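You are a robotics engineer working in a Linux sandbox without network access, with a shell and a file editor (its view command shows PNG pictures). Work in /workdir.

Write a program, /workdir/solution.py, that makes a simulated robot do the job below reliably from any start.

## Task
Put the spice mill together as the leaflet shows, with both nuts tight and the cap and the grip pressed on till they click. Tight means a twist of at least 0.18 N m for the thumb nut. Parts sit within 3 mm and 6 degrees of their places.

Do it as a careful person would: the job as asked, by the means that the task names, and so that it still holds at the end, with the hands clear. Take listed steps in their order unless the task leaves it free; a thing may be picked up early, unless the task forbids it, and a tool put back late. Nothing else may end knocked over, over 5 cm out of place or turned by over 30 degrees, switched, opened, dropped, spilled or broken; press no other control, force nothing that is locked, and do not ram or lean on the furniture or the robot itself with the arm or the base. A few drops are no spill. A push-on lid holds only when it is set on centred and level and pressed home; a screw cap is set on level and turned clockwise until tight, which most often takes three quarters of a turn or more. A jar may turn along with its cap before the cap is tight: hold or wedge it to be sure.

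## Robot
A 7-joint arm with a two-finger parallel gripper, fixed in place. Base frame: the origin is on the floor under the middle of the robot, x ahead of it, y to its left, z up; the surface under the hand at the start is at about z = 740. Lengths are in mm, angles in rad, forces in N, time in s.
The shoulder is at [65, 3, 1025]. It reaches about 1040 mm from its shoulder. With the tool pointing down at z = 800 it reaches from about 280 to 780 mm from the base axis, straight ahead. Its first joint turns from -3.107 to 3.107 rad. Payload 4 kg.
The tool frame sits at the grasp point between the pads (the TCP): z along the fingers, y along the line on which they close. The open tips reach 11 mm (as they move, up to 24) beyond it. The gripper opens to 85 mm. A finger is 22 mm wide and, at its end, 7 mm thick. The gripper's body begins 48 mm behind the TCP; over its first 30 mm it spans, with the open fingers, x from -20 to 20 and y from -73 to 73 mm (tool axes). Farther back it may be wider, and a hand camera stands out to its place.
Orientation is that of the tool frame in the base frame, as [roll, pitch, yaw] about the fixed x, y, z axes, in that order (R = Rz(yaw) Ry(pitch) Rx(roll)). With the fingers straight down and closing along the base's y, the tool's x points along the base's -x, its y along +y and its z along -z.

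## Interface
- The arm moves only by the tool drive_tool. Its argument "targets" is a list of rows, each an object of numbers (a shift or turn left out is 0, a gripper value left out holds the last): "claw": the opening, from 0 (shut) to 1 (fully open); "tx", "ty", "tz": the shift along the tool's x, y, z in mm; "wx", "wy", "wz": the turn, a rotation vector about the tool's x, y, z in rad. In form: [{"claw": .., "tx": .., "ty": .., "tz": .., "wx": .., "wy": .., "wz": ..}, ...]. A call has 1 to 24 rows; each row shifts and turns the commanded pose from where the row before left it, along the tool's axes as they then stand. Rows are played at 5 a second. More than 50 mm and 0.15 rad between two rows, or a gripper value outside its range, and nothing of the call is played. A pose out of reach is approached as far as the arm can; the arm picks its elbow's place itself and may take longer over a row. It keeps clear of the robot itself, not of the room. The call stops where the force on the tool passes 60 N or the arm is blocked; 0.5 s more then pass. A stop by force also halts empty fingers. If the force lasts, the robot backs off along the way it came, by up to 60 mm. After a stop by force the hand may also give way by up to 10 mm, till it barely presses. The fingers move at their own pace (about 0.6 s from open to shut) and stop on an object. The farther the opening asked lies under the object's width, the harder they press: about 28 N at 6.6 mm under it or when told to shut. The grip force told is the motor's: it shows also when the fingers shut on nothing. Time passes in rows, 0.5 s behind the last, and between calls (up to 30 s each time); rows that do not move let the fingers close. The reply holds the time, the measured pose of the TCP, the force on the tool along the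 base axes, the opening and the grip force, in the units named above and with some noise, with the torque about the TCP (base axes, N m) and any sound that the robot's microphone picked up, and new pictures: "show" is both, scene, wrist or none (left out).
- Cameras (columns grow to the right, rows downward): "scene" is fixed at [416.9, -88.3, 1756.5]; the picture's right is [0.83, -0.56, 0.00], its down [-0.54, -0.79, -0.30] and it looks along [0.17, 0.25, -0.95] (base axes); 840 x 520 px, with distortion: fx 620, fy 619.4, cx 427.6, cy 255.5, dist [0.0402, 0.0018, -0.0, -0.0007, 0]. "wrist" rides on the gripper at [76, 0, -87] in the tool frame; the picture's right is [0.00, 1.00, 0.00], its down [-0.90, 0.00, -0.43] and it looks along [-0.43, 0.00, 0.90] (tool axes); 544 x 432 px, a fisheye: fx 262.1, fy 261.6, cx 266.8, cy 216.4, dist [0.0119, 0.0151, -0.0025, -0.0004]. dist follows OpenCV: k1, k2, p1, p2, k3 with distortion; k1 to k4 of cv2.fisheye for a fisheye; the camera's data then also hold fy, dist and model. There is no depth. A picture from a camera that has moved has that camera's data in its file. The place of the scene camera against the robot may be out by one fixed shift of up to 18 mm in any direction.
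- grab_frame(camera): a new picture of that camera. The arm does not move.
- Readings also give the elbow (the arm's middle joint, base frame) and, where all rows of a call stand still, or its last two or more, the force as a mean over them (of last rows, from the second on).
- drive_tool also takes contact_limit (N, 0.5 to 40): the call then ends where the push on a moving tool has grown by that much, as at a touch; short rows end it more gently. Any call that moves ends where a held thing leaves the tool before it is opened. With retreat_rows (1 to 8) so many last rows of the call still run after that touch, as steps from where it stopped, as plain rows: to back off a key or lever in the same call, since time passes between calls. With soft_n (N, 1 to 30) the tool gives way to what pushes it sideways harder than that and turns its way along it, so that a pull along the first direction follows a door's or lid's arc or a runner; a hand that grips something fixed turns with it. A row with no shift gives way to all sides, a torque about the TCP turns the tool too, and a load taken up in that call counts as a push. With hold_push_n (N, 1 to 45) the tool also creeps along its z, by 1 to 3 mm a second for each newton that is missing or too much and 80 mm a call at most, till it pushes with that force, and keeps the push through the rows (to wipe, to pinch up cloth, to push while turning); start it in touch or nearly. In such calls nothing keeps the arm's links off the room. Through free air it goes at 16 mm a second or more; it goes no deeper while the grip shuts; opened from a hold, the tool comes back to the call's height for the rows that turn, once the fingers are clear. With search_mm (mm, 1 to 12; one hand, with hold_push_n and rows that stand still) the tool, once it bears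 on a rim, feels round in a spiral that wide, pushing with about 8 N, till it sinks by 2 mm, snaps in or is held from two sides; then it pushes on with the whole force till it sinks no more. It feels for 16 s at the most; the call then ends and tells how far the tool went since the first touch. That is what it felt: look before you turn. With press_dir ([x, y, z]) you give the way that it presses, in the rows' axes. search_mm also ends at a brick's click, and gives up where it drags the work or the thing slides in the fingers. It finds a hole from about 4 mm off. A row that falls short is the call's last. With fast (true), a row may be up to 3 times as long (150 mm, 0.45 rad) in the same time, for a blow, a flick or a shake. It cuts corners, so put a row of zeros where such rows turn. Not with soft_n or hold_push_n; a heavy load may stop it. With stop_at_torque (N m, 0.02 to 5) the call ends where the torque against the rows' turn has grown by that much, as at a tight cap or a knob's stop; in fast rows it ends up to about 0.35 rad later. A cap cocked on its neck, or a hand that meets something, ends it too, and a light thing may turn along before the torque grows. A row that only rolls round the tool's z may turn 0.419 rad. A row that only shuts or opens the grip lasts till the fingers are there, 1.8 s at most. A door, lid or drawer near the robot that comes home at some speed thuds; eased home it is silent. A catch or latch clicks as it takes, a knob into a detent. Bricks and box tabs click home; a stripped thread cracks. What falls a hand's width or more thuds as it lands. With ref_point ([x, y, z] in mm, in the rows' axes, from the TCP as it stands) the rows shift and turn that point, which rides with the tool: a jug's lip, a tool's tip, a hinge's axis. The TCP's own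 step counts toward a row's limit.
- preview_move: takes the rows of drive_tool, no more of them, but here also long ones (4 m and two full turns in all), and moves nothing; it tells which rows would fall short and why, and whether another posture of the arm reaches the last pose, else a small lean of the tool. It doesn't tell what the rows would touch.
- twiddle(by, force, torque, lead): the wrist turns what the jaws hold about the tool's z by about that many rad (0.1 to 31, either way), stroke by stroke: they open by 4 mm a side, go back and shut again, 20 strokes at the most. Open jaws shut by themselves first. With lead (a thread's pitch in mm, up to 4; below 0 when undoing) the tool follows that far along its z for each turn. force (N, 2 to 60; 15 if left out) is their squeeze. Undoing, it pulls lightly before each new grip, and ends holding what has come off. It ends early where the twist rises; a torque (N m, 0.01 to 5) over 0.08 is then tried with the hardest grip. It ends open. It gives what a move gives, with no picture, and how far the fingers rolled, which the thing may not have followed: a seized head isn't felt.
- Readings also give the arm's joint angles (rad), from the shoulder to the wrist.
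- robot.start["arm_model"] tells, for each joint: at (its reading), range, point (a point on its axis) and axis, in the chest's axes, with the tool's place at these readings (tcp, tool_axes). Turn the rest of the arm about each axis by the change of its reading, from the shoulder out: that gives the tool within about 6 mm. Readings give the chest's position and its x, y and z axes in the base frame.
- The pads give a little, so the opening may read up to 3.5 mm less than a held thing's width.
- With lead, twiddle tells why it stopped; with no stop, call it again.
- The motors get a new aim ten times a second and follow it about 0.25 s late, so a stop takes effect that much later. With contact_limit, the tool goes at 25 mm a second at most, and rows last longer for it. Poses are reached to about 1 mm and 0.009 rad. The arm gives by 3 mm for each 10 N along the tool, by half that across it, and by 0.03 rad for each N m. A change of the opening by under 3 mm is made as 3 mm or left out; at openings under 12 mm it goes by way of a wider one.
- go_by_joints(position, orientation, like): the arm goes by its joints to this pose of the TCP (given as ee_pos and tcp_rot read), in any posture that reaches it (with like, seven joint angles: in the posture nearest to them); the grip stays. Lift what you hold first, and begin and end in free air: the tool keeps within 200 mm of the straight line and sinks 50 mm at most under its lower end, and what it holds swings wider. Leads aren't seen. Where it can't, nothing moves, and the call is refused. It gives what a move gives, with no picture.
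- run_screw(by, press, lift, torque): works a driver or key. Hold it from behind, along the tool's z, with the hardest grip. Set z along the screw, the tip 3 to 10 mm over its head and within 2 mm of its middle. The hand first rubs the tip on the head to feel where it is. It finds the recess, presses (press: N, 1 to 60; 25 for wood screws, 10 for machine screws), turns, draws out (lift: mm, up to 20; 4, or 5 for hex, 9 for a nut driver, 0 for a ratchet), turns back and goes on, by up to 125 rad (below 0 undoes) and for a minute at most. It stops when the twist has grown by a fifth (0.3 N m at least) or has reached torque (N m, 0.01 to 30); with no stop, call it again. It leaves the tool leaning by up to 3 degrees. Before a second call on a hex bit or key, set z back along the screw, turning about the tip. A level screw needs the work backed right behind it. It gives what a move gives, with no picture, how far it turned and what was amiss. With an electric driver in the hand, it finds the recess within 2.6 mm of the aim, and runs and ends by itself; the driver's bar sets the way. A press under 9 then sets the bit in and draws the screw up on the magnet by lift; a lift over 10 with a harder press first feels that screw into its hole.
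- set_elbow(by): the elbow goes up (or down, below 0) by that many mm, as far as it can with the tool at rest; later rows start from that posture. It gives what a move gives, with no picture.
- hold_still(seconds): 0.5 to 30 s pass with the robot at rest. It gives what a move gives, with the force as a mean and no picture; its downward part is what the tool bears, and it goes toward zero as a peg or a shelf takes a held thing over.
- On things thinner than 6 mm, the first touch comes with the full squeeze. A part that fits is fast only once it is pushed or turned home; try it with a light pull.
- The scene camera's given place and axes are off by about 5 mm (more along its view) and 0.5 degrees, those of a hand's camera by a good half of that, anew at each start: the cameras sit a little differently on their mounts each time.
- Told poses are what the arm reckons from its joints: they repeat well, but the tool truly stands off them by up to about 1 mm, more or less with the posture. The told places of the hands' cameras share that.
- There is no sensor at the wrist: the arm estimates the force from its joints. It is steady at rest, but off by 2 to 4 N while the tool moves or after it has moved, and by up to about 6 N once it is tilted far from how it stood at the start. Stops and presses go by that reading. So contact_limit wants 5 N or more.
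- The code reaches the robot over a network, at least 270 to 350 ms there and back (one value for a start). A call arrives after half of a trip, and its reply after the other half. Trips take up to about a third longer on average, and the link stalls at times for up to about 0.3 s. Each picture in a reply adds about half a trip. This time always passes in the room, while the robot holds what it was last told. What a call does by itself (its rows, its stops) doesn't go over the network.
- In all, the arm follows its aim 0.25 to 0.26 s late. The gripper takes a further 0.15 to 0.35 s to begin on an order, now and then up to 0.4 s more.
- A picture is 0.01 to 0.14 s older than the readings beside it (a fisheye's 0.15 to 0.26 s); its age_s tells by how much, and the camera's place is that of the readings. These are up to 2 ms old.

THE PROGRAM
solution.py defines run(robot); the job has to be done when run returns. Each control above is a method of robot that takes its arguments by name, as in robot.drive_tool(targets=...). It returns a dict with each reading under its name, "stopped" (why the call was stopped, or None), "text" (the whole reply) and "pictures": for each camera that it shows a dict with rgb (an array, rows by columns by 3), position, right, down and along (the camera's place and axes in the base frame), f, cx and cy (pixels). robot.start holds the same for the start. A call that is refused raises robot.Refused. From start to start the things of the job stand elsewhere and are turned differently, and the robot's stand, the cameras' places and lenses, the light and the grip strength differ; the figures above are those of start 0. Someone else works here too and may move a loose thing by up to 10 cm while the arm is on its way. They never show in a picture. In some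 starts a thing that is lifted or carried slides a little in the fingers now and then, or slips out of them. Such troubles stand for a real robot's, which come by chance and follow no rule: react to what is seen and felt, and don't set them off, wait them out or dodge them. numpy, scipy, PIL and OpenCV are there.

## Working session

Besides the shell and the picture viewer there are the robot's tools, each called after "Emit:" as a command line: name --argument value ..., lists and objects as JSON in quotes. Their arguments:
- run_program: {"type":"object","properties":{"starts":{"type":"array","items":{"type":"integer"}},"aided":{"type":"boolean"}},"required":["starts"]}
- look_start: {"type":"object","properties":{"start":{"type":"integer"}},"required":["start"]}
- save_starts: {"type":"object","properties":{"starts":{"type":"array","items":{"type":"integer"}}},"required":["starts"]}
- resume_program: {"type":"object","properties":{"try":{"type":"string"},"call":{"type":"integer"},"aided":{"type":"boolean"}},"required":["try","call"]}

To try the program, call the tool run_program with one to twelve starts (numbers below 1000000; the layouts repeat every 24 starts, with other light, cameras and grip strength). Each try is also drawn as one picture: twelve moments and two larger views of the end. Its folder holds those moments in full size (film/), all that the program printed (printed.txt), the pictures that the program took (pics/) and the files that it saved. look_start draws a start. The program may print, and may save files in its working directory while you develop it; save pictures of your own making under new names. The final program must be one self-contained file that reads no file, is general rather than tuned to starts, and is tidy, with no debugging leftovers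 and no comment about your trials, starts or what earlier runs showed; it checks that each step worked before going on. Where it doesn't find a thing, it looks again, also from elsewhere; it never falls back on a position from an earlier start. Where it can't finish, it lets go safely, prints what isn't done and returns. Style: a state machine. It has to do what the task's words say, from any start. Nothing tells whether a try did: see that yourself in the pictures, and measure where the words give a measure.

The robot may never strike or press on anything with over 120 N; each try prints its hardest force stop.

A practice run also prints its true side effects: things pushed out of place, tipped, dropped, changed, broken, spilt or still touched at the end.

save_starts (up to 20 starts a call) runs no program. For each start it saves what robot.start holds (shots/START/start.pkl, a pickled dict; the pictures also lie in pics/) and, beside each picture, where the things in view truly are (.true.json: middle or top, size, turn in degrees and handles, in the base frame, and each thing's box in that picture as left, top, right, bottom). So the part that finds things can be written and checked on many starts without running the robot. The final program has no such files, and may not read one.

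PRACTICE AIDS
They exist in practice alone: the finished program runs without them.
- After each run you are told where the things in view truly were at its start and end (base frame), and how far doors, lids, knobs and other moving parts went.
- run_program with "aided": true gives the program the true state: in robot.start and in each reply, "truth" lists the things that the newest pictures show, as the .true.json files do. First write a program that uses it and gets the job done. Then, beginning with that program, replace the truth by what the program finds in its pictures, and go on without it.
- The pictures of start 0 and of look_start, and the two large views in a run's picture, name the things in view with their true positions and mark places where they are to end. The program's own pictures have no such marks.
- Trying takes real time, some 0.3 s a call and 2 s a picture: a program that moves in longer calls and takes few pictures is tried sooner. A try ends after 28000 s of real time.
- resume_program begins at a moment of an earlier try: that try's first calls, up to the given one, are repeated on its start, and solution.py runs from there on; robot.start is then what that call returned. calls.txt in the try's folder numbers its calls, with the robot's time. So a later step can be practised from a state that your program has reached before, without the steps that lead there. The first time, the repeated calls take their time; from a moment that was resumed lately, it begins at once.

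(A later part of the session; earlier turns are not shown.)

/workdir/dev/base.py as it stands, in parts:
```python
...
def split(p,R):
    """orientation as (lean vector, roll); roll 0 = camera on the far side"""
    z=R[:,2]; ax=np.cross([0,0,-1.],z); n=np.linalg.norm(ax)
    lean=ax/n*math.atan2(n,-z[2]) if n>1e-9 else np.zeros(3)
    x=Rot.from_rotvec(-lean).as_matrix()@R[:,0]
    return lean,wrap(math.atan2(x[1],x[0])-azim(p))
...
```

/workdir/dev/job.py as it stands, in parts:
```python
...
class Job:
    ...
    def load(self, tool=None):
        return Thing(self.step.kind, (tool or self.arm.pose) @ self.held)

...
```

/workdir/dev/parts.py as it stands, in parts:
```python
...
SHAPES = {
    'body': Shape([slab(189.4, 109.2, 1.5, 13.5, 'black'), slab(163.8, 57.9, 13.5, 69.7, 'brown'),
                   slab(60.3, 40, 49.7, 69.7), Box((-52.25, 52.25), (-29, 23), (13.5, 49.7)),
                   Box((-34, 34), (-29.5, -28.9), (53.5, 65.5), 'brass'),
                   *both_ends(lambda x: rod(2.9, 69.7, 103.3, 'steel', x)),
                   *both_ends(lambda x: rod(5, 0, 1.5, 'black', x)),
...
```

Emit:
run_program --starts '[314,315,316,317,318,319,320,323]'

```text
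start 314: the program ran to its end; ended at 1151 s after 264 calls; force stops 0; side effects: none; picture: runs/044_start314/film.png
truly, at the start (base frame, mm): spice mill body middle [663.0, 36.0, 792.0], turned -91.0 degrees; spice catcher middle [655.0, 320.0, 762.0], turned -93.0 degrees; mill deck middle [750.0, 275.0, 756.0], turned -93.0 degrees; grinding ring middle [565.0, 223.0, 755.0], turned -93.0 degrees; grinding spindle middle [650.0, 210.0, 805.0], turned -93.0 degrees; brass hopper middle [744.0, -220.0, 767.0], turned -90.0 degrees; hopper cover middle [654.0, -160.0, 750.0], turned -90.0 degrees; red collar middle [654.0, -240.0, 750.0], turned -90.0 degrees; crank arm middle [493.0, -295.0, 751.0], turned -96.0 degrees; thumb nut middle [571.0, 363.0, 752.0], turned -93.0 degrees; thumb nut middle [569.0, 301.0, 752.0], turned -93.0 degrees; spindle cap middle [654.0, -300.0, 753.0], turned -90.0 degrees; crank grip middle [575.0, -192.0, 759.0], turned 73.0 degrees; teal mill tray middle [658.0, 279.0, 749.0], turned -93.0 degrees; blue mill tray middle [652.0, -220.0, 746.0], turned -90.0 degrees; spice mill leaflet middle [934.0, 18.0, 873.0], turned -90.0 degrees
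truly, at the end (base frame, mm): spice mill body middle [555.0, 31.0, 792.0], turned -87.0 degrees; spice catcher middle [543.0, 30.0, 771.0], turned -87.0 degrees; mill deck middle [555.0, 31.0, 821.0], turned -87.0 degrees; grinding ring middle [556.0, 32.0, 822.0], turned -119.0 degrees; brass hopper middle [556.0, 31.0, 854.0], turned -87.0 degrees; hopper cover middle [556.0, 32.0, 881.0], turned -48.0 degrees; red collar middle [556.0, 31.0, 891.0], turned -59.0 degrees; crank arm middle [558.0, -7.0, 905.0], turned -86.0 degrees; thumb nut middle [559.0, -37.0, 843.0], turned 177.0 degrees; thumb nut middle [551.0, 99.0, 843.0], turned 176.0 degrees; spindle cap middle [556.0, 31.0, 915.0], turned -34.0 degrees; crank grip middle [561.0, -45.0, 920.0], turned -120.0 degrees; blue mill tray middle [652.0, -220.0, 746.0], turned -90.0 degrees; teal mill tray middle [658.0, 279.0, 749.0], turned -93.0 degrees
The mill is put together.

start 315: the program ran to its end; ended at 1163 s after 268 calls; force stops 0; side effects: none; picture: runs/044_start315/film.png
truly, at the start (base frame, mm): spice mill body middle [594.0, 14.0, 792.0], turned -13.0 degrees; spice catcher middle [660.0, 342.0, 762.0], turned -88.0 degrees; mill deck middle [758.0, 305.0, 756.0], turned -88.0 degrees; grinding ring middle [578.0, 240.0, 755.0], turned -88.0 degrees; grinding spindle middle [663.0, 232.0, 805.0], turned -88.0 degrees; brass hopper middle [748.0, -216.0, 767.0], turned -90.0 degrees; hopper cover middle [659.0, -156.0, 750.0], turned -90.0 degrees; red collar middle [658.0, -236.0, 750.0], turned -90.0 degrees; crank arm middle [567.0, -174.0, 756.0], turned -90.0 degrees; thumb nut middle [573.0, 380.0, 752.0], turned -88.0 degrees; thumb nut middle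 [575.0, 318.0, 752.0], turned -88.0 degrees; spindle cap middle [658.0, -296.0, 753.0], turned -90.0 degrees; crank grip middle [493.0, -216.0, 753.0], turned 60.0 degrees; blue mill tray middle [656.0, -216.0, 746.0], turned -90.0 degrees; tea towel middle [442.0, -549.0, 764.0], its own corners [[556.0, -565.0, 741.0], [463.0, -520.0, 741.0], [324.0, -595.0, 741.0], [390.0, -508.0, 741.0]], 19% lying open
truly, at the end (base frame, mm): spice mill body middle [560.0, 45.0, 792.0], turned -85.0 degrees; spice catcher middle [548.0, 45.0, 771.0], turned -84.0 degrees; mill deck middle [560.0, 46.0, 821.0], turned -84.0 degrees; grinding ring middle [561.0, 46.0, 822.0], turned -123.0 degrees; brass hopper middle [560.0, 46.0, 854.0], turned -85.0 degrees; hopper cover middle [561.0, 46.0, 881.0], turned -51.0 degrees; red collar middle [561.0, 46.0, 891.0], turned -62.0 degrees; crank arm middle [565.0, 9.0, 906.0], turned -84.0 degrees; thumb nut middle [567.0, -22.0, 843.0], turned 179.0 degrees; thumb nut middle [554.0, 113.0, 843.0], turned -141.0 degrees; spindle cap middle [560.0, 46.0, 915.0], turned -22.0 degrees; crank grip middle [569.0, -29.0, 920.0], turned 33.0 degrees; blue mill tray middle [656.0, -216.0, 746.0], turned -90.0 degrees; teal mill tray middle [666.0, 302.0, 749.0], turned -88.0 degrees
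grinding ring: it is not clearly where it was
spindle: it has not come out of its socket
The mill is put together.

start 316: the program ran to its end; ended at 1166 s after 272 calls; force stops 0; side effects: none; picture: runs/044_start316/film.png
truly, at the start (base frame, mm): spice mill body middle [602.0, -21.0, 792.0], turned -74.0 degrees; spice catcher middle [664.0, 297.0, 762.0], turned -96.0 degrees; mill deck middle [756.0, 248.0, 756.0], turned -96.0 degrees; grinding ring middle [569.0, 206.0, 755.0], turned -96.0 degrees; grinding spindle middle [653.0, 188.0, 805.0], turned -96.0 degrees; brass hopper middle [760.0, -278.0, 767.0], turned -86.0 degrees; hopper cover middle [666.0, -225.0, 750.0], turned -86.0 degrees; red collar middle [672.0, -305.0, 750.0], turned -86.0 degrees; crank arm middle [495.0, -368.0, 751.0], turned 91.0 degrees; thumb nut middle [583.0, 346.0, 752.0], turned -96.0 degrees; thumb nut middle [577.0, 284.0, 752.0], turned -96.0 degrees; spindle cap middle [676.0, -364.0, 753.0], turned -86.0 degrees; crank grip middle [591.0, -375.0, 758.0], turned 101.0 degrees; blue mill tray middle [668.0, -285.0, 746.0], turned -86.0 degrees
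truly, at the end (base frame, mm): spice mill body middle [567.0, -15.0, 792.0], turned -92.0 degrees; spice catcher middle [554.0, -14.0, 771.0], turned -91.0 degrees; mill deck middle [568.0, -15.0, 821.0], turned -92.0 degrees; grinding ring middle [568.0, -15.0, 822.0], turned -119.0 degrees; brass hopper middle [568.0, -14.0, 854.0], turned -92.0 degrees; hopper cover middle [568.0, -14.0, 881.0], turned -61.0 degrees; red collar middle [568.0, -14.0, 891.0], turned -66.0 degrees; crank arm middle [568.0, -51.0, 906.0], turned -90.0 degrees; thumb nut middle [565.0, -83.0, 843.0], turned 152.0 degrees; thumb nut middle [569.0, 53.0, 843.0], turned 150.0 degrees; spindle cap middle [568.0, -14.0, 915.0], turned -42.0 degrees; crank grip middle [568.0, -90.0, 920.0], turned -159.0 degrees; teal mill tray middle [665.0, 257.0, 749.0], turned -96.0 degrees; blue mill tray middle [668.0, -285.0, 746.0], turned -86.0 degrees
first thumb nut: it is not clearly where it was
The mill is put together.

start 317: the program ran to its end; ended at 1051 s after 235 calls; force stops 0; side effects: none; picture: runs/044_start317/film.png
truly, at the start (base frame, mm): spice mill body middle [612.0, -139.0, 792.0], turned -153.0 degrees; spice catcher middle [661.0, 185.0, 762.0], turned -95.0 degrees; mill deck middle [753.0, 138.0, 756.0], turned -95.0 degrees; grinding ring middle [567.0, 93.0, 755.0], turned -95.0 degrees; grinding spindle middle [651.0, 76.0, 805.0], turned -95.0 degrees; brass hopper middle [744.0, -370.0, 767.0], turned -90.0 degrees; hopper cover middle [654.0, -310.0, 750.0], turned -90.0 degrees; red collar middle [654.0, -390.0, 750.0], turned -90.0 degrees; crank arm middle [562.0, -329.0, 756.0], turned -90.0 degrees; thumb nut middle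 [579.0, 232.0, 752.0], turned -95.0 degrees; thumb nut middle [574.0, 170.0, 752.0], turned -95.0 degrees; spindle cap middle [654.0, -450.0, 753.0], turned -90.0 degrees; crank grip middle [623.0, -456.0, 758.0], turned 54.0 degrees; teal mill tray middle [662.0, 145.0, 749.0], turned -95.0 degrees; blue mill tray middle [652.0, -370.0, 746.0], turned -90.0 degrees
truly, at the end (base frame, mm): spice mill body middle [544.0, -110.0, 792.0], turned -103.0 degrees; spice catcher middle [531.0, -107.0, 771.0], turned -103.0 degrees; mill deck middle [544.0, -110.0, 821.0], turned -103.0 degrees; grinding ring middle [544.0, -110.0, 822.0], turned -132.0 degrees; brass hopper middle [544.0, -110.0, 854.0], turned -103.0 degrees; hopper cover middle [544.0, -110.0, 881.0], turned -59.0 degrees; red collar middle [544.0, -110.0, 891.0], turned -87.0 degrees; crank arm middle [536.0, -147.0, 905.0], turned -102.0 degrees; thumb nut middle [529.0, -177.0, 843.0], turned 161.0 degrees; thumb nut middle [559.0, -44.0, 843.0], turned -157.0 degrees; spindle cap middle [544.0, -111.0, 915.0], turned -121.0 degrees; crank grip middle [528.0, -185.0, 920.0], turned 89.0 degrees; teal mill tray middle [662.0, 145.0, 749.0], turned -95.0 degrees; blue mill tray middle [652.0, -370.0, 746.0], turned -90.0 degrees
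The mill is put together.

start 318: the program ran to its end; ended at 1110 s after 251 calls; force stops 0; side effects: none; picture: runs/044_start318/film.png
truly, at the start (base frame, mm): spice mill body middle [644.0, -65.0, 792.0], turned 2.0 degrees; spice catcher middle [659.0, 296.0, 762.0], turned -95.0 degrees; mill deck middle [752.0, 248.0, 756.0], turned -95.0 degrees; grinding ring middle [565.0, 204.0, 755.0], turned -95.0 degrees; grinding spindle middle [649.0, 187.0, 805.0], turned -95.0 degrees; brass hopper middle [744.0, -270.0, 767.0], turned -90.0 degrees; hopper cover middle [654.0, -210.0, 750.0], turned -90.0 degrees; red collar middle [654.0, -290.0, 750.0], turned -90.0 degrees; crank arm middle [524.0, -431.0, 751.0], turned -139.0 degrees; thumb nut middle [577.0, 343.0, 752.0], turned -95.0 degrees; thumb nut middle [572.0, 281.0, 752.0], turned -95.0 degrees; spindle cap middle [654.0, -350.0, 753.0], turned -90.0 degrees; crank grip middle [614.0, -419.0, 753.0], turned -65.0 degrees; blue mill tray middle [652.0, -270.0, 746.0], turned -90.0 degrees; tea towel middle [442.0, -599.0, 764.0], its own corners [[556.0, -615.0, 741.0], [463.0, -570.0, 741.0], [324.0, -645.0, 741.0], [390.0, -558.0, 741.0]], 19% lying open
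truly, at the end (base frame, mm): spice mill body middle [558.0, -6.0, 792.0], turned -91.0 degrees; spice catcher middle [546.0, -5.0, 771.0], turned -90.0 degrees; mill deck middle [557.0, -6.0, 821.0], turned -91.0 degrees; grinding ring middle [557.0, -6.0, 822.0], turned -126.0 degrees; brass hopper middle [557.0, -6.0, 854.0], turned -91.0 degrees; hopper cover middle [558.0, -6.0, 881.0], turned -47.0 degrees; red collar middle [558.0, -7.0, 891.0], turned -69.0 degrees; crank arm middle [557.0, -44.0, 905.0], turned -91.0 degrees; thumb nut middle [557.0, -74.0, 843.0], turned 167.0 degrees; thumb nut middle [559.0, 62.0, 843.0], turned -158.0 degrees; spindle cap middle [558.0, -7.0, 915.0], turned -44.0 degrees; crank grip middle [557.0, -83.0, 919.0], turned -114.0 degrees; blue mill tray middle [652.0, -270.0, 746.0], turned -90.0 degrees; teal mill tray middle [660.0, 256.0, 749.0], turned -95.0 degrees
hopper: it is not clearly where it was
The mill is put together.

start 319: the program ran to its end; ended at 1294 s after 297 calls; force stops 0; side effects: none; picture: runs/044_start319/film.png
truly, at the start (base frame, mm): spice mill body middle [684.0, -18.0, 792.0], turned 164.0 degrees; spice catcher middle [668.0, 258.0, 762.0], turned -92.0 degrees; mill deck middle [762.0, 214.0, 756.0], turned -92.0 degrees; grinding ring middle [578.0, 162.0, 755.0], turned -92.0 degrees; grinding spindle middle [663.0, 149.0, 805.0], turned -92.0 degrees; brass hopper middle [744.0, -270.0, 767.0], turned -90.0 degrees; hopper cover middle [654.0, -210.0, 750.0], turned -90.0 degrees; red collar middle [654.0, -290.0, 750.0], turned -90.0 degrees; crank arm middle [572.0, -277.0, 756.0], turned -73.0 degrees; thumb nut middle [584.0, 302.0,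 752.0], turned -92.0 degrees; thumb nut middle [581.0, 240.0, 752.0], turned -92.0 degrees; spindle cap middle [654.0, -350.0, 753.0], turned -90.0 degrees; crank grip middle [483.0, -322.0, 753.0], turned 141.0 degrees; teal mill tray middle [670.0, 218.0, 749.0], turned -92.0 degrees
truly, at the end (base frame, mm): spice mill body middle [564.0, -23.0, 792.0], turned -92.0 degrees; spice catcher middle [552.0, -22.0, 771.0], turned -93.0 degrees; mill deck middle [564.0, -22.0, 821.0], turned -92.0 degrees; grinding ring middle [564.0, -23.0, 822.0], turned -109.0 degrees; brass hopper middle [563.0, -22.0, 854.0], turned -93.0 degrees; hopper cover middle [564.0, -23.0, 881.0], turned -49.0 degrees; red collar middle [563.0, -22.0, 891.0], turned -61.0 degrees; crank arm middle [562.0, -59.0, 906.0], turned -92.0 degrees; thumb nut middle [561.0, -91.0, 843.0], turned 159.0 degrees; thumb nut middle [566.0, 45.0, 843.0], turned -155.0 degrees; spindle cap middle [563.0, -22.0, 915.0], turned -37.0 degrees; crank grip middle [561.0, -98.0, 920.0], turned -88.0 degrees; blue mill tray middle [652.0, -270.0, 746.0], turned -90.0 degrees; teal mill tray middle [670.0, 218.0, 749.0], turned -92.0 degrees
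body: stopped in row 1: the held thing left the tool; the commanded pose is now the measured one
second thumb nut: the fingers did not close on it
crank arm: stopped in row 3: the held thing left the tool; the commanded pose is now the measured one
crank grip: the arm has come to a limit
The mill is put together.

start 320: the program ran to its end; ended at 1073 s after 249 calls; force stops 0; side effects: none; picture: runs/044_start320/film.png
truly, at the start (base frame, mm): spice mill body middle [607.0, 89.0, 792.0], turned 9.0 degrees; spice catcher middle [669.0, 387.0, 762.0], turned -94.0 degrees; mill deck middle [763.0, 341.0, 756.0], turned -94.0 degrees; grinding ring middle [577.0, 293.0, 755.0], turned -94.0 degrees; grinding spindle middle [661.0, 278.0, 805.0], turned -94.0 degrees; brass hopper middle [762.0, -166.0, 767.0], turned -86.0 degrees; hopper cover middle [668.0, -112.0, 750.0], turned -86.0 degrees; red collar middle [673.0, -192.0, 750.0], turned -86.0 degrees; crank arm middle [591.0, -157.0, 756.0], turned -56.0 degrees; thumb nut middle [587.0, 433.0, 752.0], turned -94.0 degrees; thumb nut middle [582.0, 371.0, 752.0], turned -94.0 degrees; spindle cap middle [677.0, -252.0, 753.0], turned -86.0 degrees; crank grip middle [485.0, -98.0, 753.0], turned 114.0 degrees; blue mill tray middle [670.0, -172.0, 746.0], turned -86.0 degrees; tea towel middle [442.0, -499.0, 764.0], its own corners [[556.0, -515.0, 741.0], [463.0, -470.0, 741.0], [323.0, -545.0, 741.0], [390.0, -458.0, 741.0]], 19% lying open
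truly, at the end (base frame, mm): spice mill body middle [556.0, 91.0, 792.0], turned -80.0 degrees; spice catcher middle [543.0, 89.0, 771.0], turned -80.0 degrees; mill deck middle [557.0, 90.0, 821.0], turned -80.0 degrees; grinding ring middle [557.0, 91.0, 822.0], turned -120.0 degrees; brass hopper middle [557.0, 90.0, 854.0], turned -80.0 degrees; hopper cover middle [557.0, 90.0, 881.0], turned -42.0 degrees; red collar middle [557.0, 90.0, 892.0], turned -55.0 degrees; crank arm middle [564.0, 53.0, 905.0], turned -79.0 degrees; thumb nut middle [568.0, 24.0, 843.0], turned -180.0 degrees; thumb nut middle [544.0, 158.0, 843.0], turned 175.0 degrees; spindle cap middle [557.0, 89.0, 915.0], turned -30.0 degrees; crank grip middle [571.0, 15.0, 919.0], turned 22.0 degrees; blue mill tray middle [670.0, -172.0, 746.0], turned -86.0 degrees; teal mill tray middle [671.0, 347.0, 749.0], turned -94.0 degrees
The mill is put together.

start 323: the program ran to its end; ended at 1182 s after 279 calls; force stops 0; side effects: none; picture: runs/044_start323/film.png
truly, at the start (base frame, mm): spice mill body middle [608.0, -87.0, 792.0], turned -166.0 degrees; spice catcher middle [640.0, 205.0, 762.0], turned -82.0 degrees; mill deck middle [741.0, 179.0, 756.0], turned -82.0 degrees; grinding ring middle [570.0, 93.0, 755.0], turned -82.0 degrees; grinding spindle middle [655.0, 96.0, 805.0], turned -82.0 degrees; brass hopper middle [744.0, -370.0, 767.0], turned -90.0 degrees; hopper cover middle [654.0, -310.0, 750.0], turned -90.0 degrees; red collar middle [654.0, -390.0, 750.0], turned -90.0 degrees; crank arm middle [606.0, -557.0, 751.0], turned -120.0 degrees; thumb nut middle [550.0, 232.0, 752.0], turned -82.0 degrees; thumb nut middle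 [559.0, 171.0, 752.0], turned -82.0 degrees; spindle cap middle [654.0, -450.0, 753.0], turned -90.0 degrees; crank grip middle [540.0, -419.0, 759.0], turned 2.0 degrees
truly, at the end (base frame, mm): spice mill body middle [552.0, -104.0, 792.0], turned -102.0 degrees; spice catcher middle [540.0, -102.0, 771.0], turned -101.0 degrees; mill deck middle [552.0, -103.0, 821.0], turned -102.0 degrees; grinding ring middle [551.0, -103.0, 822.0], turned -122.0 degrees; brass hopper middle [552.0, -103.0, 854.0], turned -101.0 degrees; hopper cover middle [552.0, -103.0, 881.0], turned -67.0 degrees; red collar middle [552.0, -103.0, 891.0], turned -77.0 degrees; crank arm middle [544.0, -139.0, 906.0], turned -102.0 degrees; thumb nut middle [538.0, -170.0, 843.0], turned 164.0 degrees; thumb nut middle [566.0, -37.0, 843.0], turned -162.0 degrees; spindle cap middle [552.0, -103.0, 915.0], turned -66.0 degrees; crank grip middle [536.0, -177.0, 920.0], turned -100.0 degrees; teal mill tray middle [650.0, 165.0, 749.0], turned -82.0 degrees; blue mill tray middle [652.0, -370.0, 746.0], turned -90.0 degrees
spindle cap: it is not clearly where it was
The mill is put together.
```

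```bash
cd /workdir/dev; cat o0.txt o1.txt; pgrep -fa t76; md5sum ../solution.py
```

```text
030_start246 (244, 'AIM') cap DIFF [ 0.1 -0.2 -0. ]
030_start248 (70, 'AIM') spindle DIFF [ 0.4 -0.  -0.1]
030_start248 (151, 'AIM') cover DIFF [ 0.  -0.3 -0. ]
030_start248 (165, 'AIM') collar DIFF [ 0.1 -0.3 -0. ]
030_start248 (206, 'AIM') cap DIFF [-0.  -0.3 -0. ]
030_start249 (50, 'CHECK') deck DIFF [-0.1  0.2 -0. ]
030_start250 (51, 'CHECK') deck DIFF [-4.9 -0.  -0. ]
030_start250 (58, 'AIM') ring DIFF [-4.6 -0.  -0.1]
030_start250 (77, 'AIM') ring DIFF [-4.2  0.1 -0.1]
031_start254 (178, 'AIM') arm lost [-0.9  4.5 -0. ]
031_start257 (183, 'AIM') arm DIFF [-0.  -0.4  0. ]
031_start258 (117, 'AIM') nut DIFF [ 0.5  0.  -0. ]
031_start259 (183, 'AIM') arm DIFF [-0.   2.8  0. ]
Counter({'ok': 378, 'DIFF': 12, 'lost': 1})
032_start261 (186, 'AIM') cover DIFF [ 0.  -0.3 -0.1]
033_start272 (79, 'AIM') spindle DIFF [ 0.8 -0.  -0.1]
Counter({'ok': 365, 'DIFF': 2})
643c42445ae0e3a4af43ea3ee2ae8580  ../solution.py
```

Emit:
run_program --starts '[321,322,324,325,326,327,328,329]'

```text
start 321: the program ran to its end; ended at 1111 s after 252 calls; force stops 0; side effects: none; picture: runs/045_start321/film.png
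truly, at the start (base frame, mm): spice mill body middle [574.0, -469.0, 792.0], turned -150.0 degrees; spice catcher middle [770.0, -245.0, 762.0], turned -135.0 degrees; mill deck middle [810.0, -341.0, 756.0], turned -135.0 degrees; grinding ring middle [639.0, -255.0, 755.0], turned -135.0 degrees; grinding spindle middle [692.0, -322.0, 805.0], turned -135.0 degrees; brass hopper middle [441.0, -682.0, 767.0], turned -135.0 degrees; hopper cover middle [420.0, -576.0, 750.0], turned -135.0 degrees; red collar middle [363.0, -632.0, 750.0], turned -135.0 degrees; crank arm middle [322.0, -560.0, 756.0], turned -146.0 degrees; thumb nut middle [737.0, -156.0, 752.0], turned -135.0 degrees; thumb nut middle [694.0, -200.0, 752.0], turned -135.0 degrees; spindle cap middle [321.0, -675.0, 753.0], turned -135.0 degrees; crank grip middle [255.0, -516.0, 753.0], turned -10.0 degrees; tea towel middle [-6.0, -701.0, 764.0], its own corners [[64.0, -793.0, 741.0], [30.0, -695.0, 741.0], [-122.0, -650.0, 741.0], [-13.0, -635.0, 741.0]], 19% lying open; blue mill tray middle [376.0, -617.0, 746.0], turned -135.0 degrees
truly, at the end (base frame, mm): spice mill body middle [442.0, -318.0, 792.0], turned -129.0 degrees; spice catcher middle [433.0, -311.0, 771.0], turned -130.0 degrees; mill deck middle [443.0, -318.0, 821.0], turned -129.0 degrees; grinding ring middle [443.0, -318.0, 822.0], turned -163.0 degrees; brass hopper middle [443.0, -318.0, 854.0], turned -129.0 degrees; hopper cover middle [443.0, -318.0, 881.0], turned -91.0 degrees; red collar middle [443.0, -318.0, 891.0], turned -106.0 degrees; crank arm middle [420.0, -347.0, 906.0], turned -129.0 degrees; thumb nut middle [399.0, -370.0, 843.0], turned 128.0 degrees; thumb nut middle [486.0, -265.0,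 843.0], turned -174.0 degrees; spindle cap middle [443.0, -318.0, 915.0], turned -103.0 degrees; crank grip middle [395.0, -377.0, 920.0], turned -4.0 degrees; blue mill tray middle [376.0, -617.0, 746.0], turned -135.0 degrees; teal mill tray middle [745.0, -276.0, 749.0], turned -135.0 degrees
spindle cap: it is not clearly where it was
The mill is put together.

start 322: the program ran to its end; ended at 1057 s after 243 calls; force stops 0; side effects: none; picture: runs/045_start322/film.png
truly, at the start (base frame, mm): spice mill body middle [681.0, -11.0, 792.0], turned -31.0 degrees; spice catcher middle [651.0, 280.0, 762.0], turned -83.0 degrees; mill deck middle [752.0, 253.0, 756.0], turned -83.0 degrees; grinding ring middle [579.0, 170.0, 755.0], turned -83.0 degrees; grinding spindle middle [665.0, 171.0, 805.0], turned -83.0 degrees; brass hopper middle [744.0, -270.0, 767.0], turned -90.0 degrees; hopper cover middle [654.0, -210.0, 750.0], turned -90.0 degrees; red collar middle [654.0, -290.0, 750.0], turned -90.0 degrees; crank arm middle [562.0, -229.0, 756.0], turned -90.0 degrees; thumb nut middle [561.0, 309.0, 752.0], turned -83.0 degrees; thumb nut middle [569.0, 247.0, 752.0], turned -83.0 degrees; spindle cap middle [654.0, -350.0, 753.0], turned -90.0 degrees; crank grip middle [580.0, -455.0, 753.0], turned -31.0 degrees; tea towel middle [442.0, -599.0, 764.0], its own corners [[556.0, -615.0, 741.0], [463.0, -570.0, 741.0], [324.0, -645.0, 741.0], [390.0, -558.0, 741.0]], 19% lying open
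truly, at the end (base frame, mm): spice mill body middle [556.0, -11.0, 792.0], turned -92.0 degrees; spice catcher middle [543.0, -10.0, 771.0], turned -92.0 degrees; mill deck middle [557.0, -10.0, 821.0], turned -92.0 degrees; grinding ring middle [557.0, -10.0, 822.0], turned -122.0 degrees; brass hopper middle [557.0, -10.0, 854.0], turned -92.0 degrees; hopper cover middle [557.0, -11.0, 881.0], turned -52.0 degrees; red collar middle [557.0, -10.0, 891.0], turned -65.0 degrees; crank arm middle [556.0, -48.0, 906.0], turned -91.0 degrees; thumb nut middle [554.0, -79.0, 843.0], turned 170.0 degrees; thumb nut middle [558.0, 57.0, 843.0], turned -126.0 degrees; spindle cap middle [557.0, -11.0, 915.0], turned -37.0 degrees; crank grip middle [556.0, -87.0, 920.0], turned -81.0 degrees; teal mill tray middle [661.0, 241.0, 749.0], turned -83.0 degrees; blue mill tray middle [652.0, -270.0, 746.0], turned -90.0 degrees
The mill is put together.

start 324: the program ran to its end; ended at 1103 s after 255 calls; force stops 0; side effects: none; picture: runs/045_start324/film.png
truly, at the start (base frame, mm): spice mill body middle [670.0, 32.0, 792.0], turned -30.0 degrees; spice catcher middle [668.0, 326.0, 762.0], turned -91.0 degrees; mill deck middle [764.0, 285.0, 756.0], turned -91.0 degrees; grinding ring middle [581.0, 227.0, 755.0], turned -91.0 degrees; grinding spindle middle [666.0, 216.0, 805.0], turned -91.0 degrees; brass hopper middle [744.0, -220.0, 767.0], turned -90.0 degrees; hopper cover middle [654.0, -160.0, 750.0], turned -90.0 degrees; red collar middle [654.0, -240.0, 750.0], turned -90.0 degrees; crank arm middle [600.0, -405.0, 751.0], turned -143.0 degrees; thumb nut middle [583.0, 367.0, 752.0], turned -91.0 degrees; thumb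 nut middle [582.0, 305.0, 752.0], turned -91.0 degrees; spindle cap middle [654.0, -300.0, 753.0], turned -90.0 degrees; crank grip middle [497.0, -242.0, 753.0], turned 73.0 degrees; teal mill tray middle [672.0, 286.0, 749.0], turned -91.0 degrees
truly, at the end (base frame, mm): spice mill body middle [563.0, 36.0, 792.0], turned -86.0 degrees; spice catcher middle [551.0, 35.0, 771.0], turned -86.0 degrees; mill deck middle [564.0, 36.0, 821.0], turned -86.0 degrees; grinding ring middle [564.0, 36.0, 822.0], turned -111.0 degrees; brass hopper middle [564.0, 36.0, 854.0], turned -86.0 degrees; hopper cover middle [564.0, 36.0, 881.0], turned -40.0 degrees; red collar middle [564.0, 36.0, 891.0], turned -63.0 degrees; crank arm middle [566.0, -2.0, 905.0], turned -87.0 degrees; thumb nut middle [558.0, 104.0, 843.0], turned 170.0 degrees; thumb nut middle [568.0, -31.0, 843.0], turned -169.0 degrees; spindle cap middle [564.0, 35.0, 915.0], turned -26.0 degrees; crank grip middle [568.0, -41.0, 919.0], turned 149.0 degrees; blue mill tray middle [652.0, -220.0, 746.0], turned -90.0 degrees; teal mill tray middle [672.0, 286.0, 749.0], turned -91.0 degrees
crank grip: the arm has come to a limit
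The mill is put together.

start 325: the program ran to its end; ended at 1182 s after 272 calls; force stops 0; side effects: none; picture: runs/045_start325/film.png
truly, at the start (base frame, mm): spice mill body middle [711.0, 75.0, 792.0], turned 127.0 degrees; spice catcher middle [661.0, 374.0, 762.0], turned -94.0 degrees; mill deck middle [754.0, 327.0, 756.0], turned -94.0 degrees; grinding ring middle [568.0, 281.0, 755.0], turned -94.0 degrees; grinding spindle middle [652.0, 264.0, 805.0], turned -94.0 degrees; brass hopper middle [744.0, -170.0, 767.0], turned -90.0 degrees; hopper cover middle [654.0, -110.0, 750.0], turned -90.0 degrees; red collar middle [654.0, -190.0, 750.0], turned -90.0 degrees; crank arm middle [584.0, -147.0, 756.0], turned 103.0 degrees; thumb nut middle [578.0, 420.0, 752.0], turned -94.0 degrees; thumb nut middle [574.0, 358.0, 752.0], turned -94.0 degrees; spindle cap middle [654.0, -250.0, 753.0], turned -90.0 degrees; crank grip middle [581.0, -356.0, 753.0], turned -57.0 degrees
truly, at the end (base frame, mm): spice mill body middle [557.0, 84.0, 792.0], turned -81.0 degrees; spice catcher middle [542.0, 82.0, 771.0], turned -81.0 degrees; mill deck middle [558.0, 85.0, 821.0], turned -81.0 degrees; grinding ring middle [558.0, 84.0, 822.0], turned -110.0 degrees; brass hopper middle [558.0, 84.0, 854.0], turned -81.0 degrees; hopper cover middle [558.0, 84.0, 881.0], turned -50.0 degrees; red collar middle [558.0, 84.0, 891.0], turned -61.0 degrees; crank arm middle [564.0, 47.0, 906.0], turned -80.0 degrees; thumb nut middle [567.0, 17.0, 843.0], turned 165.0 degrees; thumb nut middle [547.0, 151.0, 843.0], turned -172.0 degrees; spindle cap middle [557.0, 84.0, 915.0], turned -27.0 degrees; crank grip middle [571.0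, 9.0, 920.0], turned 63.0 degrees; blue mill tray middle [652.0, -170.0, 746.0], turned -90.0 degrees; teal mill tray middle [662.0, 334.0, 749.0], turned -94.0 degrees
deck: it does not go in
hopper: it is not clearly where it was
The mill is put together.

start 326: the program ran to its end; ended at 1144 s after 269 calls; force stops 0; side effects: none; picture: runs/045_start326/film.png
truly, at the start (base frame, mm): spice mill body middle [706.0, 28.0, 792.0], turned -28.0 degrees; spice catcher middle [664.0, 338.0, 762.0], turned -94.0 degrees; mill deck middle [757.0, 291.0, 756.0], turned -94.0 degrees; grinding ring middle [572.0, 244.0, 755.0], turned -94.0 degrees; grinding spindle middle [656.0, 228.0, 805.0], turned -94.0 degrees; brass hopper middle [752.0, -216.0, 767.0], turned -90.0 degrees; hopper cover middle [662.0, -156.0, 750.0], turned -90.0 degrees; red collar middle [661.0, -236.0, 750.0], turned -90.0 degrees; crank arm middle [570.0, -174.0, 756.0], turned -90.0 degrees; thumb nut middle [581.0, 383.0, 752.0], turned -94.0 degrees; thumb nut middle [577.0, 321.0, 752.0], turned -94.0 degrees; spindle cap middle [661.0, -296.0, 753.0], turned -90.0 degrees; crank grip middle [560.0, -435.0, 753.0], turned 106.0 degrees; tea towel middle [442.0, -549.0, 764.0], its own corners [[556.0, -565.0, 741.0], [463.0, -520.0, 741.0], [324.0, -595.0, 741.0], [390.0, -508.0, 741.0]], 19% lying open; blue mill tray middle [660.0, -216.0, 746.0], turned -90.0 degrees
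truly, at the end (base frame, mm): spice mill body middle [563.0, 42.0, 792.0], turned -86.0 degrees; spice catcher middle [550.0, 41.0, 771.0], turned -86.0 degrees; mill deck middle [563.0, 41.0, 821.0], turned -86.0 degrees; grinding ring middle [563.0, 41.0, 822.0], turned -125.0 degrees; brass hopper middle [562.0, 42.0, 854.0], turned -86.0 degrees; hopper cover middle [562.0, 41.0, 881.0], turned -49.0 degrees; red collar middle [562.0, 41.0, 891.0], turned -61.0 degrees; crank arm middle [565.0, 4.0, 905.0], turned -85.0 degrees; thumb nut middle [567.0, -26.0, 843.0], turned 178.0 degrees; thumb nut middle [558.0, 109.0, 843.0], turned -168.0 degrees; spindle cap middle [562.0, 41.0, 915.0], turned -38.0 degrees; crank grip middle [569.0, -35.0, 920.0], turned -51.0 degrees; blue mill tray middle [660.0, -216.0, 746.0], turned -90.0 degrees; teal mill tray middle [666.0, 297.0, 749.0], turned -94.0 degrees
hopper cover: it is not clearly where it was
The mill is put together.

start 327: the program ran to its end; ended at 1095 s after 250 calls; force stops 0; side effects: none; picture: runs/045_start327/film.png
truly, at the start (base frame, mm): spice mill body middle [506.0, 503.0, 792.0], turned -136.0 degrees; spice catcher middle [301.0, 679.0, 762.0], turned -42.0 degrees; mill deck middle [395.0, 724.0, 756.0], turned -42.0 degrees; grinding ring middle [319.0, 548.0, 755.0], turned -42.0 degrees; grinding spindle middle [383.0, 605.0, 805.0], turned -42.0 degrees; brass hopper middle [753.0, 378.0, 767.0], turned -39.0 degrees; hopper cover middle [650.0, 345.0, 750.0], turned -39.0 degrees; red collar middle [712.0, 295.0, 750.0], turned -39.0 degrees; crank arm middle [607.0, 261.0, 756.0], turned -39.0 degrees; thumb nut middle [214.0, 642.0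, 752.0], turned -42.0 degrees; thumb nut middle [260.0, 601.0, 752.0], turned -42.0 degrees; spindle cap middle [759.0, 257.0, 753.0], turned -39.0 degrees; crank grip middle [699.0, 155.0, 759.0], turned -160.0 degrees
truly, at the end (base frame, mm): spice mill body middle [404.0, 365.0, 792.0], turned -43.0 degrees; spice catcher middle [394.0, 356.0, 771.0], turned -43.0 degrees; mill deck middle [405.0, 365.0, 821.0], turned -43.0 degrees; grinding ring middle [405.0, 365.0, 822.0], turned -71.0 degrees; brass hopper middle [404.0, 365.0, 854.0], turned -43.0 degrees; hopper cover middle [404.0, 365.0, 881.0], turned -1.0 degrees; red collar middle [404.0, 366.0, 891.0], turned -15.0 degrees; crank arm middle [432.0, 339.0, 905.0], turned -43.0 degrees; thumb nut middle [453.0, 318.0, 843.0], turned -158.0 degrees; thumb nut middle [354.0, 411.0, 843.0], turned -96.0 degrees; spindle cap middle [405.0, 365.0, 915.0], turned 14.0 degrees; crank grip middle [461.0, 313.0, 920.0], turned 86.0 degrees; blue mill tray middle [695.0, 306.0, 746.0], turned -39.0 degrees; teal mill tray middle [334.0, 656.0, 749.0], turned -42.0 degrees
The mill is put together.

start 328: the program ran to its end; ended at 1145 s after 262 calls; force stops 0; side effects: none; picture: runs/045_start328/film.png
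truly, at the start (base frame, mm): spice mill body middle [655.0, -89.0, 792.0], turned -90.0 degrees; spice catcher middle [667.0, 222.0, 762.0], turned -94.0 degrees; mill deck middle [761.0, 176.0, 756.0], turned -94.0 degrees; grinding ring middle [575.0, 128.0, 755.0], turned -94.0 degrees; grinding spindle middle [660.0, 113.0, 805.0], turned -94.0 degrees; brass hopper middle [744.0, -320.0, 767.0], turned -90.0 degrees; hopper cover middle [654.0, -260.0, 750.0], turned -90.0 degrees; red collar middle [654.0, -340.0, 750.0], turned -90.0 degrees; crank arm middle [495.0, -322.0, 751.0], turned 76.0 degrees; thumb nut middle [584.0, 268.0, 752.0], turned -94.0 degrees; thumb nut middle [580.0, 206.0, 752.0], turned -94.0 degrees; spindle cap middle [654.0, -400.0, 753.0], turned -90.0 degrees; crank grip middle [641.0, -486.0, 753.0], turned 78.0 degrees; blue mill tray middle [652.0, -320.0, 746.0], turned -90.0 degrees; teal mill tray middle [669.0, 182.0, 749.0], turned -94.0 degrees; spice mill leaflet middle [925.0, -58.0, 873.0], turned -89.0 degrees
truly, at the end (base frame, mm): spice mill body middle [560.0, -65.0, 792.0], turned -97.0 degrees; spice catcher middle [548.0, -62.0, 771.0], turned -97.0 degrees; mill deck middle [561.0, -65.0, 821.0], turned -97.0 degrees; grinding ring middle [561.0, -64.0, 822.0], turned -125.0 degrees; brass hopper middle [561.0, -65.0, 854.0], turned -97.0 degrees; hopper cover middle [561.0, -65.0, 881.0], turned -51.0 degrees; red collar middle [561.0, -65.0, 891.0], turned -74.0 degrees; crank arm middle [556.0, -102.0, 905.0], turned -97.0 degrees; thumb nut middle [551.0, -132.0, 843.0], turned 148.0 degrees; thumb nut middle [568.0, 3.0, 843.0], turned -151.0 degrees; spindle cap middle [561.0, -65.0, 915.0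], turned -46.0 degrees; crank grip middle [552.0, -141.0, 920.0], turned -68.0 degrees; teal mill tray middle [669.0, 182.0, 749.0], turned -94.0 degrees; blue mill tray middle [652.0, -320.0, 746.0], turned -90.0 degrees
The mill is put together.

start 329: the program ran to its end; ended at 1124 s after 253 calls; force stops 0; side effects: none; picture: runs/045_start329/film.png
truly, at the start (base frame, mm): spice mill body middle [633.0, 71.0, 792.0], turned -47.0 degrees; spice catcher middle [657.0, 384.0, 762.0], turned -90.0 degrees; mill deck middle [754.0, 345.0, 756.0], turned -90.0 degrees; grinding ring middle [572.0, 283.0, 755.0], turned -90.0 degrees; grinding spindle middle [657.0, 274.0, 805.0], turned -90.0 degrees; brass hopper middle [757.0, -190.0, 767.0], turned -85.0 degrees; hopper cover middle [663.0, -138.0, 750.0], turned -85.0 degrees; red collar middle [669.0, -217.0, 750.0], turned -85.0 degrees; crank arm middle [562.0, -237.0, 756.0], turned -89.0 degrees; thumb nut middle [571.0, 423.0, 752.0], turned -90.0 degrees; thumb nut middle [572.0, 361.0, 752.0], turned -90.0 degrees; spindle cap middle [674.0, -277.0, 753.0], turned -85.0 degrees; crank grip middle [491.0, -243.0, 753.0], turned -89.0 degrees; tea towel middle [442.0, -499.0, 764.0], its own corners [[556.0, -515.0, 741.0], [463.0, -470.0, 741.0], [323.0, -545.0, 741.0], [390.0, -458.0, 741.0]], 19% lying open
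truly, at the end (base frame, mm): spice mill body middle [549.0, 73.0, 792.0], turned -82.0 degrees; spice catcher middle [537.0, 71.0, 771.0], turned -82.0 degrees; mill deck middle [550.0, 73.0, 821.0], turned -82.0 degrees; grinding ring middle [551.0, 74.0, 822.0], turned -111.0 degrees; brass hopper middle [550.0, 74.0, 854.0], turned -82.0 degrees; hopper cover middle [550.0, 74.0, 881.0], turned -51.0 degrees; red collar middle [550.0, 74.0, 891.0], turned -60.0 degrees; crank arm middle [556.0, 36.0, 905.0], turned -82.0 degrees; thumb nut middle [540.0, 141.0, 843.0], turned -172.0 degrees; thumb nut middle [559.0, 6.0, 843.0], turned -139.0 degrees; spindle cap middle [551.0, 73.0, 915.0], turned -19.0 degrees; crank grip middle [561.0, -2.0, 920.0], turned -27.0 degrees; blue mill tray middle [666.0, -198.0, 746.0], turned -85.0 degrees; teal mill tray middle [662.0, 344.0, 749.0], turned -90.0 degrees
hopper: it is not clearly where it was
The mill is put together.
```

```bash
cd /workdir/dev; grep -n "'drawer'" -A6 parts.py | head -50; grep -n "'body'" -A10 parts.py | head -30; cat > t80.py <<'E'
from lib import *
print(SHAPES['drawer'].middle,SHAPES['body'].middle)
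for d in sorted(glob.glob('../runs/*/states.pkl')):
    try: S,sh,T=pickle.load(open(d,'rb'))
    except Exception: continue
    out=[]
    for n,t in sorted(T.items()):
        t=t['things'] if isinstance(t,dict) else t
        b=[x for x in t if x['name']=='spice mill body']; c=[x for x in t if x['name']=='spice catcher']
        if b and c:
            key=[k for k in b[0] if k in('centre','middle')][0]
            off=np.array(c[0][key])-np.array(b[0][key])
            if np.hypot(*off[:2])<20: out.append('%d:%.1f'%(n,np.hypot(*off[:2])))
    if out: print(d.split('/')[2],*out[::max(1,len(out)//8)])
print(b[:1])
E
python t80.py | tail -30 | cut -c1-200
```

```text
26:    'drawer': Shape([slab(101.6, 50.3, 0, 34, 'wood'), slab(92.3, 41, 4, 34),
27-                     Lathe([(3, 0), (3, 8.9), (8.75, 8.9), (8.75, 18.4)], 'brass', (0, -25.15, 19.8), (0, -1, 0))]),
28-    'deck': Shape([slab(164.2, 58.2, 0, 11.9, 'wood'), rod(20.9, 0, 11.9),
29-                   *both_ends(lambda x: rod(8.8, 11.9, 21.7, 'brass', x)),
30-                   *both_ends(lambda x: rod(3.55, 0, 21.7, None, x))]),
31-    'ring': Shape([Lathe([(20, 0), (20, 10), (27, 10), (27, 20)], 'white'), rod(16.1, 0, 20)], gap=1.5),
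32-    'spindle': Shape([rod(4.5, 0, 13.7, 'steel'), Lathe([(12.6, 13.7), (12.6, 21.7), (6.9, 36.2)], 'white'),
--
53:REPEATS = {'body': 1, 'drawer': 1, 'arm': 1, 'deck': 2, 'hopper': 2, 'spindle': 4, 'teal tray': 2, 'blue tray': 2}
54-
55-# The ways in which a thing can rest on a flat top, as turns in degrees about its x and y.
56-RESTS = {
57:    'drawer': [(0, 0), (-90, 0), (180, 0)],
58-    'deck': [(0, 0), (180, 0)],
59-    'ring': [(0, 0), (180, 0), (0, 90)],
60-    'spindle': [(0, 0), (0, 95)],
61-    'hopper': [(0, 0), (180, 0)],
62-    'nut': [(0, 0), (180, 0), (0, 90)],
63-    'cover': [(0, 0), (180, 0), (0, 90)],
20:    'body': Shape([slab(189.4, 109.2, 1.5, 13.5, 'black'), slab(163.8, 57.9, 13.5, 69.7, 'brown'),
21-                   slab(60.3, 40, 49.7, 69.7), Box((-52.25, 52.25), (-29, 23), (13.5, 49.7)),
22-                   Box((-34, 34), (-29.5, -28.9), (53.5, 65.5), 'brass'),
23-                   *both_ends(lambda x: rod(2.9, 69.7, 103.3, 'steel', x)),
24-                   *both_ends(lambda x: rod(5, 0, 1.5, 'black', x)),
25-                   slab(60.3, 13.8, 53, 58.3, 'steel'), rod(9, 58.3, 67.6, 'steel'), rod(5.1, 58.3, 67.6)], gap=2.5),
26-    'drawer': Shape([slab(101.6, 50.3, 0, 34, 'wood'), slab(92.3, 41, 4, 34),
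27-                     Lathe([(3, 0), (3, 8.9), (8.75, 8.9), (8.75, 18.4)], 'brass', (0, -25.15, 19.8), (0, -1, 0))]),
28-    'deck': Shape([slab(164.2, 58.2, 0, 11.9, 'wood'), rod(20.9, 0, 11.9),
29-                   *both_ends(lambda x: rod(8.8, 11.9, 21.7, 'brass', x)),
30-                   *both_ends(lambda x: rod(3.55, 0, 21.7, None, x))]),
--
53:REPEATS = {'body': 1, 'drawer': 1, 'arm': 1, 'deck': 2, 'hopper': 2, 'spindle': 4, 'teal tray': 2, 'blue tray': 2}
54-
55-# The ways in which a thing can rest on a flat top, as turns in degrees about its x and y.
56-RESTS = {
57-    'drawer': [(0, 0), (-90, 0), (180, 0)],
58-    'deck': [(0, 0), (180, 0)],
59-    'ring': [(0, 0), (180, 0), (0, 90)],
60-    'spindle': [(0, 0), (0, 95)],
61-    'hopper': [(0, 0), (180, 0)],
62-    'nut': [(0, 0), (180, 0), (0, 90)],
63-    'cover': [(0, 0), (180, 0), (0, 90)],
[ 0.  -9.2 17. ] [ 0.    0.   51.65]
009_start3 34:11.2 35:11.2 41:11.2 49:11.2 50:11.2
011_start3 36:11.2 44:11.2 51:11.2 63:11.2 70:11.2 79:11.2 81:11.2 95:11.2
024_start1 50:12.8 89:12.2 114:12.2 146:12.2 185:13.0 256:12.2 312:12.2 358:12.2 405:12.2
024_start14 61:12.2 139:12.2 218:12.0 275:12.0 326:12.0 389:12.0 448:12.0 506:12.0 572:12.0
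024_start9 61:12.2 86:11.4 94:11.4 105:11.4 113:11.4 125:11.4 136:11.4 144:11.4 155:11.4
025_start14 61:13.2 148:12.0 229:12.2 281:13.2 307:13.2 335:13.2 362:13.2 388:13.2 414:13.2
025_start21 61:12.7 88:12.7 138:12.7 187:12.0 238:12.7 268:12.7 289:12.7 325:12.7 365:12.7
025_start23 55:14.0 101:15.0 157:15.0 205:14.0 239:14.0 271:14.0 305:14.0 328:14.0 358:14.0
025_start5 71:12.2 103:12.2 152:13.2 200:12.2 245:12.4 271:12.4 287:12.4 305:12.4 329:12.4
025_start9 61:13.6 95:13.6 135:13.6 172:13.6 232:12.8 257:12.8 271:12.8 289:12.8 307:12.8
027_start215 36:14.0 81:14.0 145:13.0 180:13.0 209:13.0 244:13.0 277:13.0 309:13.0 344:13.0
027_start222 36:12.0 69:12.0 118:12.0 170:11.0 186:11.0 231:11.0 259:11.0 287:11.0 315:11.0
027_start225 36:12.8 87:12.8 145:13.6 190:13.6 236:13.6 274:13.6 323:13.6 360:13.6 401:13.6
027_start230 36:12.0 76:12.0 130:12.0 181:12.2 235:12.2 261:12.2 298:12.2 334:12.2 381:12.2
028_start229 37:12.2 70:12.2 99:12.2 154:12.2 190:12.2 225:12.2 252:12.2 280:12.2 313:12.2
028_start231 36:14.1 63:14.1 103:14.1 150:14.1 202:12.0 240:12.0 266:12.0 294:12.0 325:12.0
028_start232 36:12.2 71:12.2 117:12.2 169:12.2 192:12.2 233:12.2 249:12.2 282:12.2 310:12.2
028_start233 37:12.2 66:12.2 104:12.2 157:12.2 187:12.2 221:12.2 242:12.2 265:12.2 291:12.2
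028_start234 37:13.0 70:13.0 109:13.0 172:12.0 202:12.0 236:12.0 264:12.0 292:12.0
028_start235 37:12.0 66:12.0 103:12.0 155:12.7 187:12.7 220:12.7 241:12.7 267:12.7 294:12.7
037_start5 281:12.4 311:12.4 346:12.4 370:12.4 397:12.4 425:12.4 455:12.4 491:12.4 517:12.4
038_start5 289:12.4 292:12.4 302:12.4 305:12.4 316:12.4 319:12.4 335:12.4 356:12.4
039_start268 72:13.0 80:13.0 84:13.0 90:13.0 98:13.0 102:13.0 108:13.0 114:13.0
042_start299 36:13.3 37:13.3 44:13.3 52:13.3
[{'name': 'spice mill body', 'centre': [553.0, -103.0, 792.0], 'size': [190.0, 110.0, 104.0], 'yaw': -101.0, 'tilt': 0, 'foot_top_z': [740.0, 843.0]}]
```

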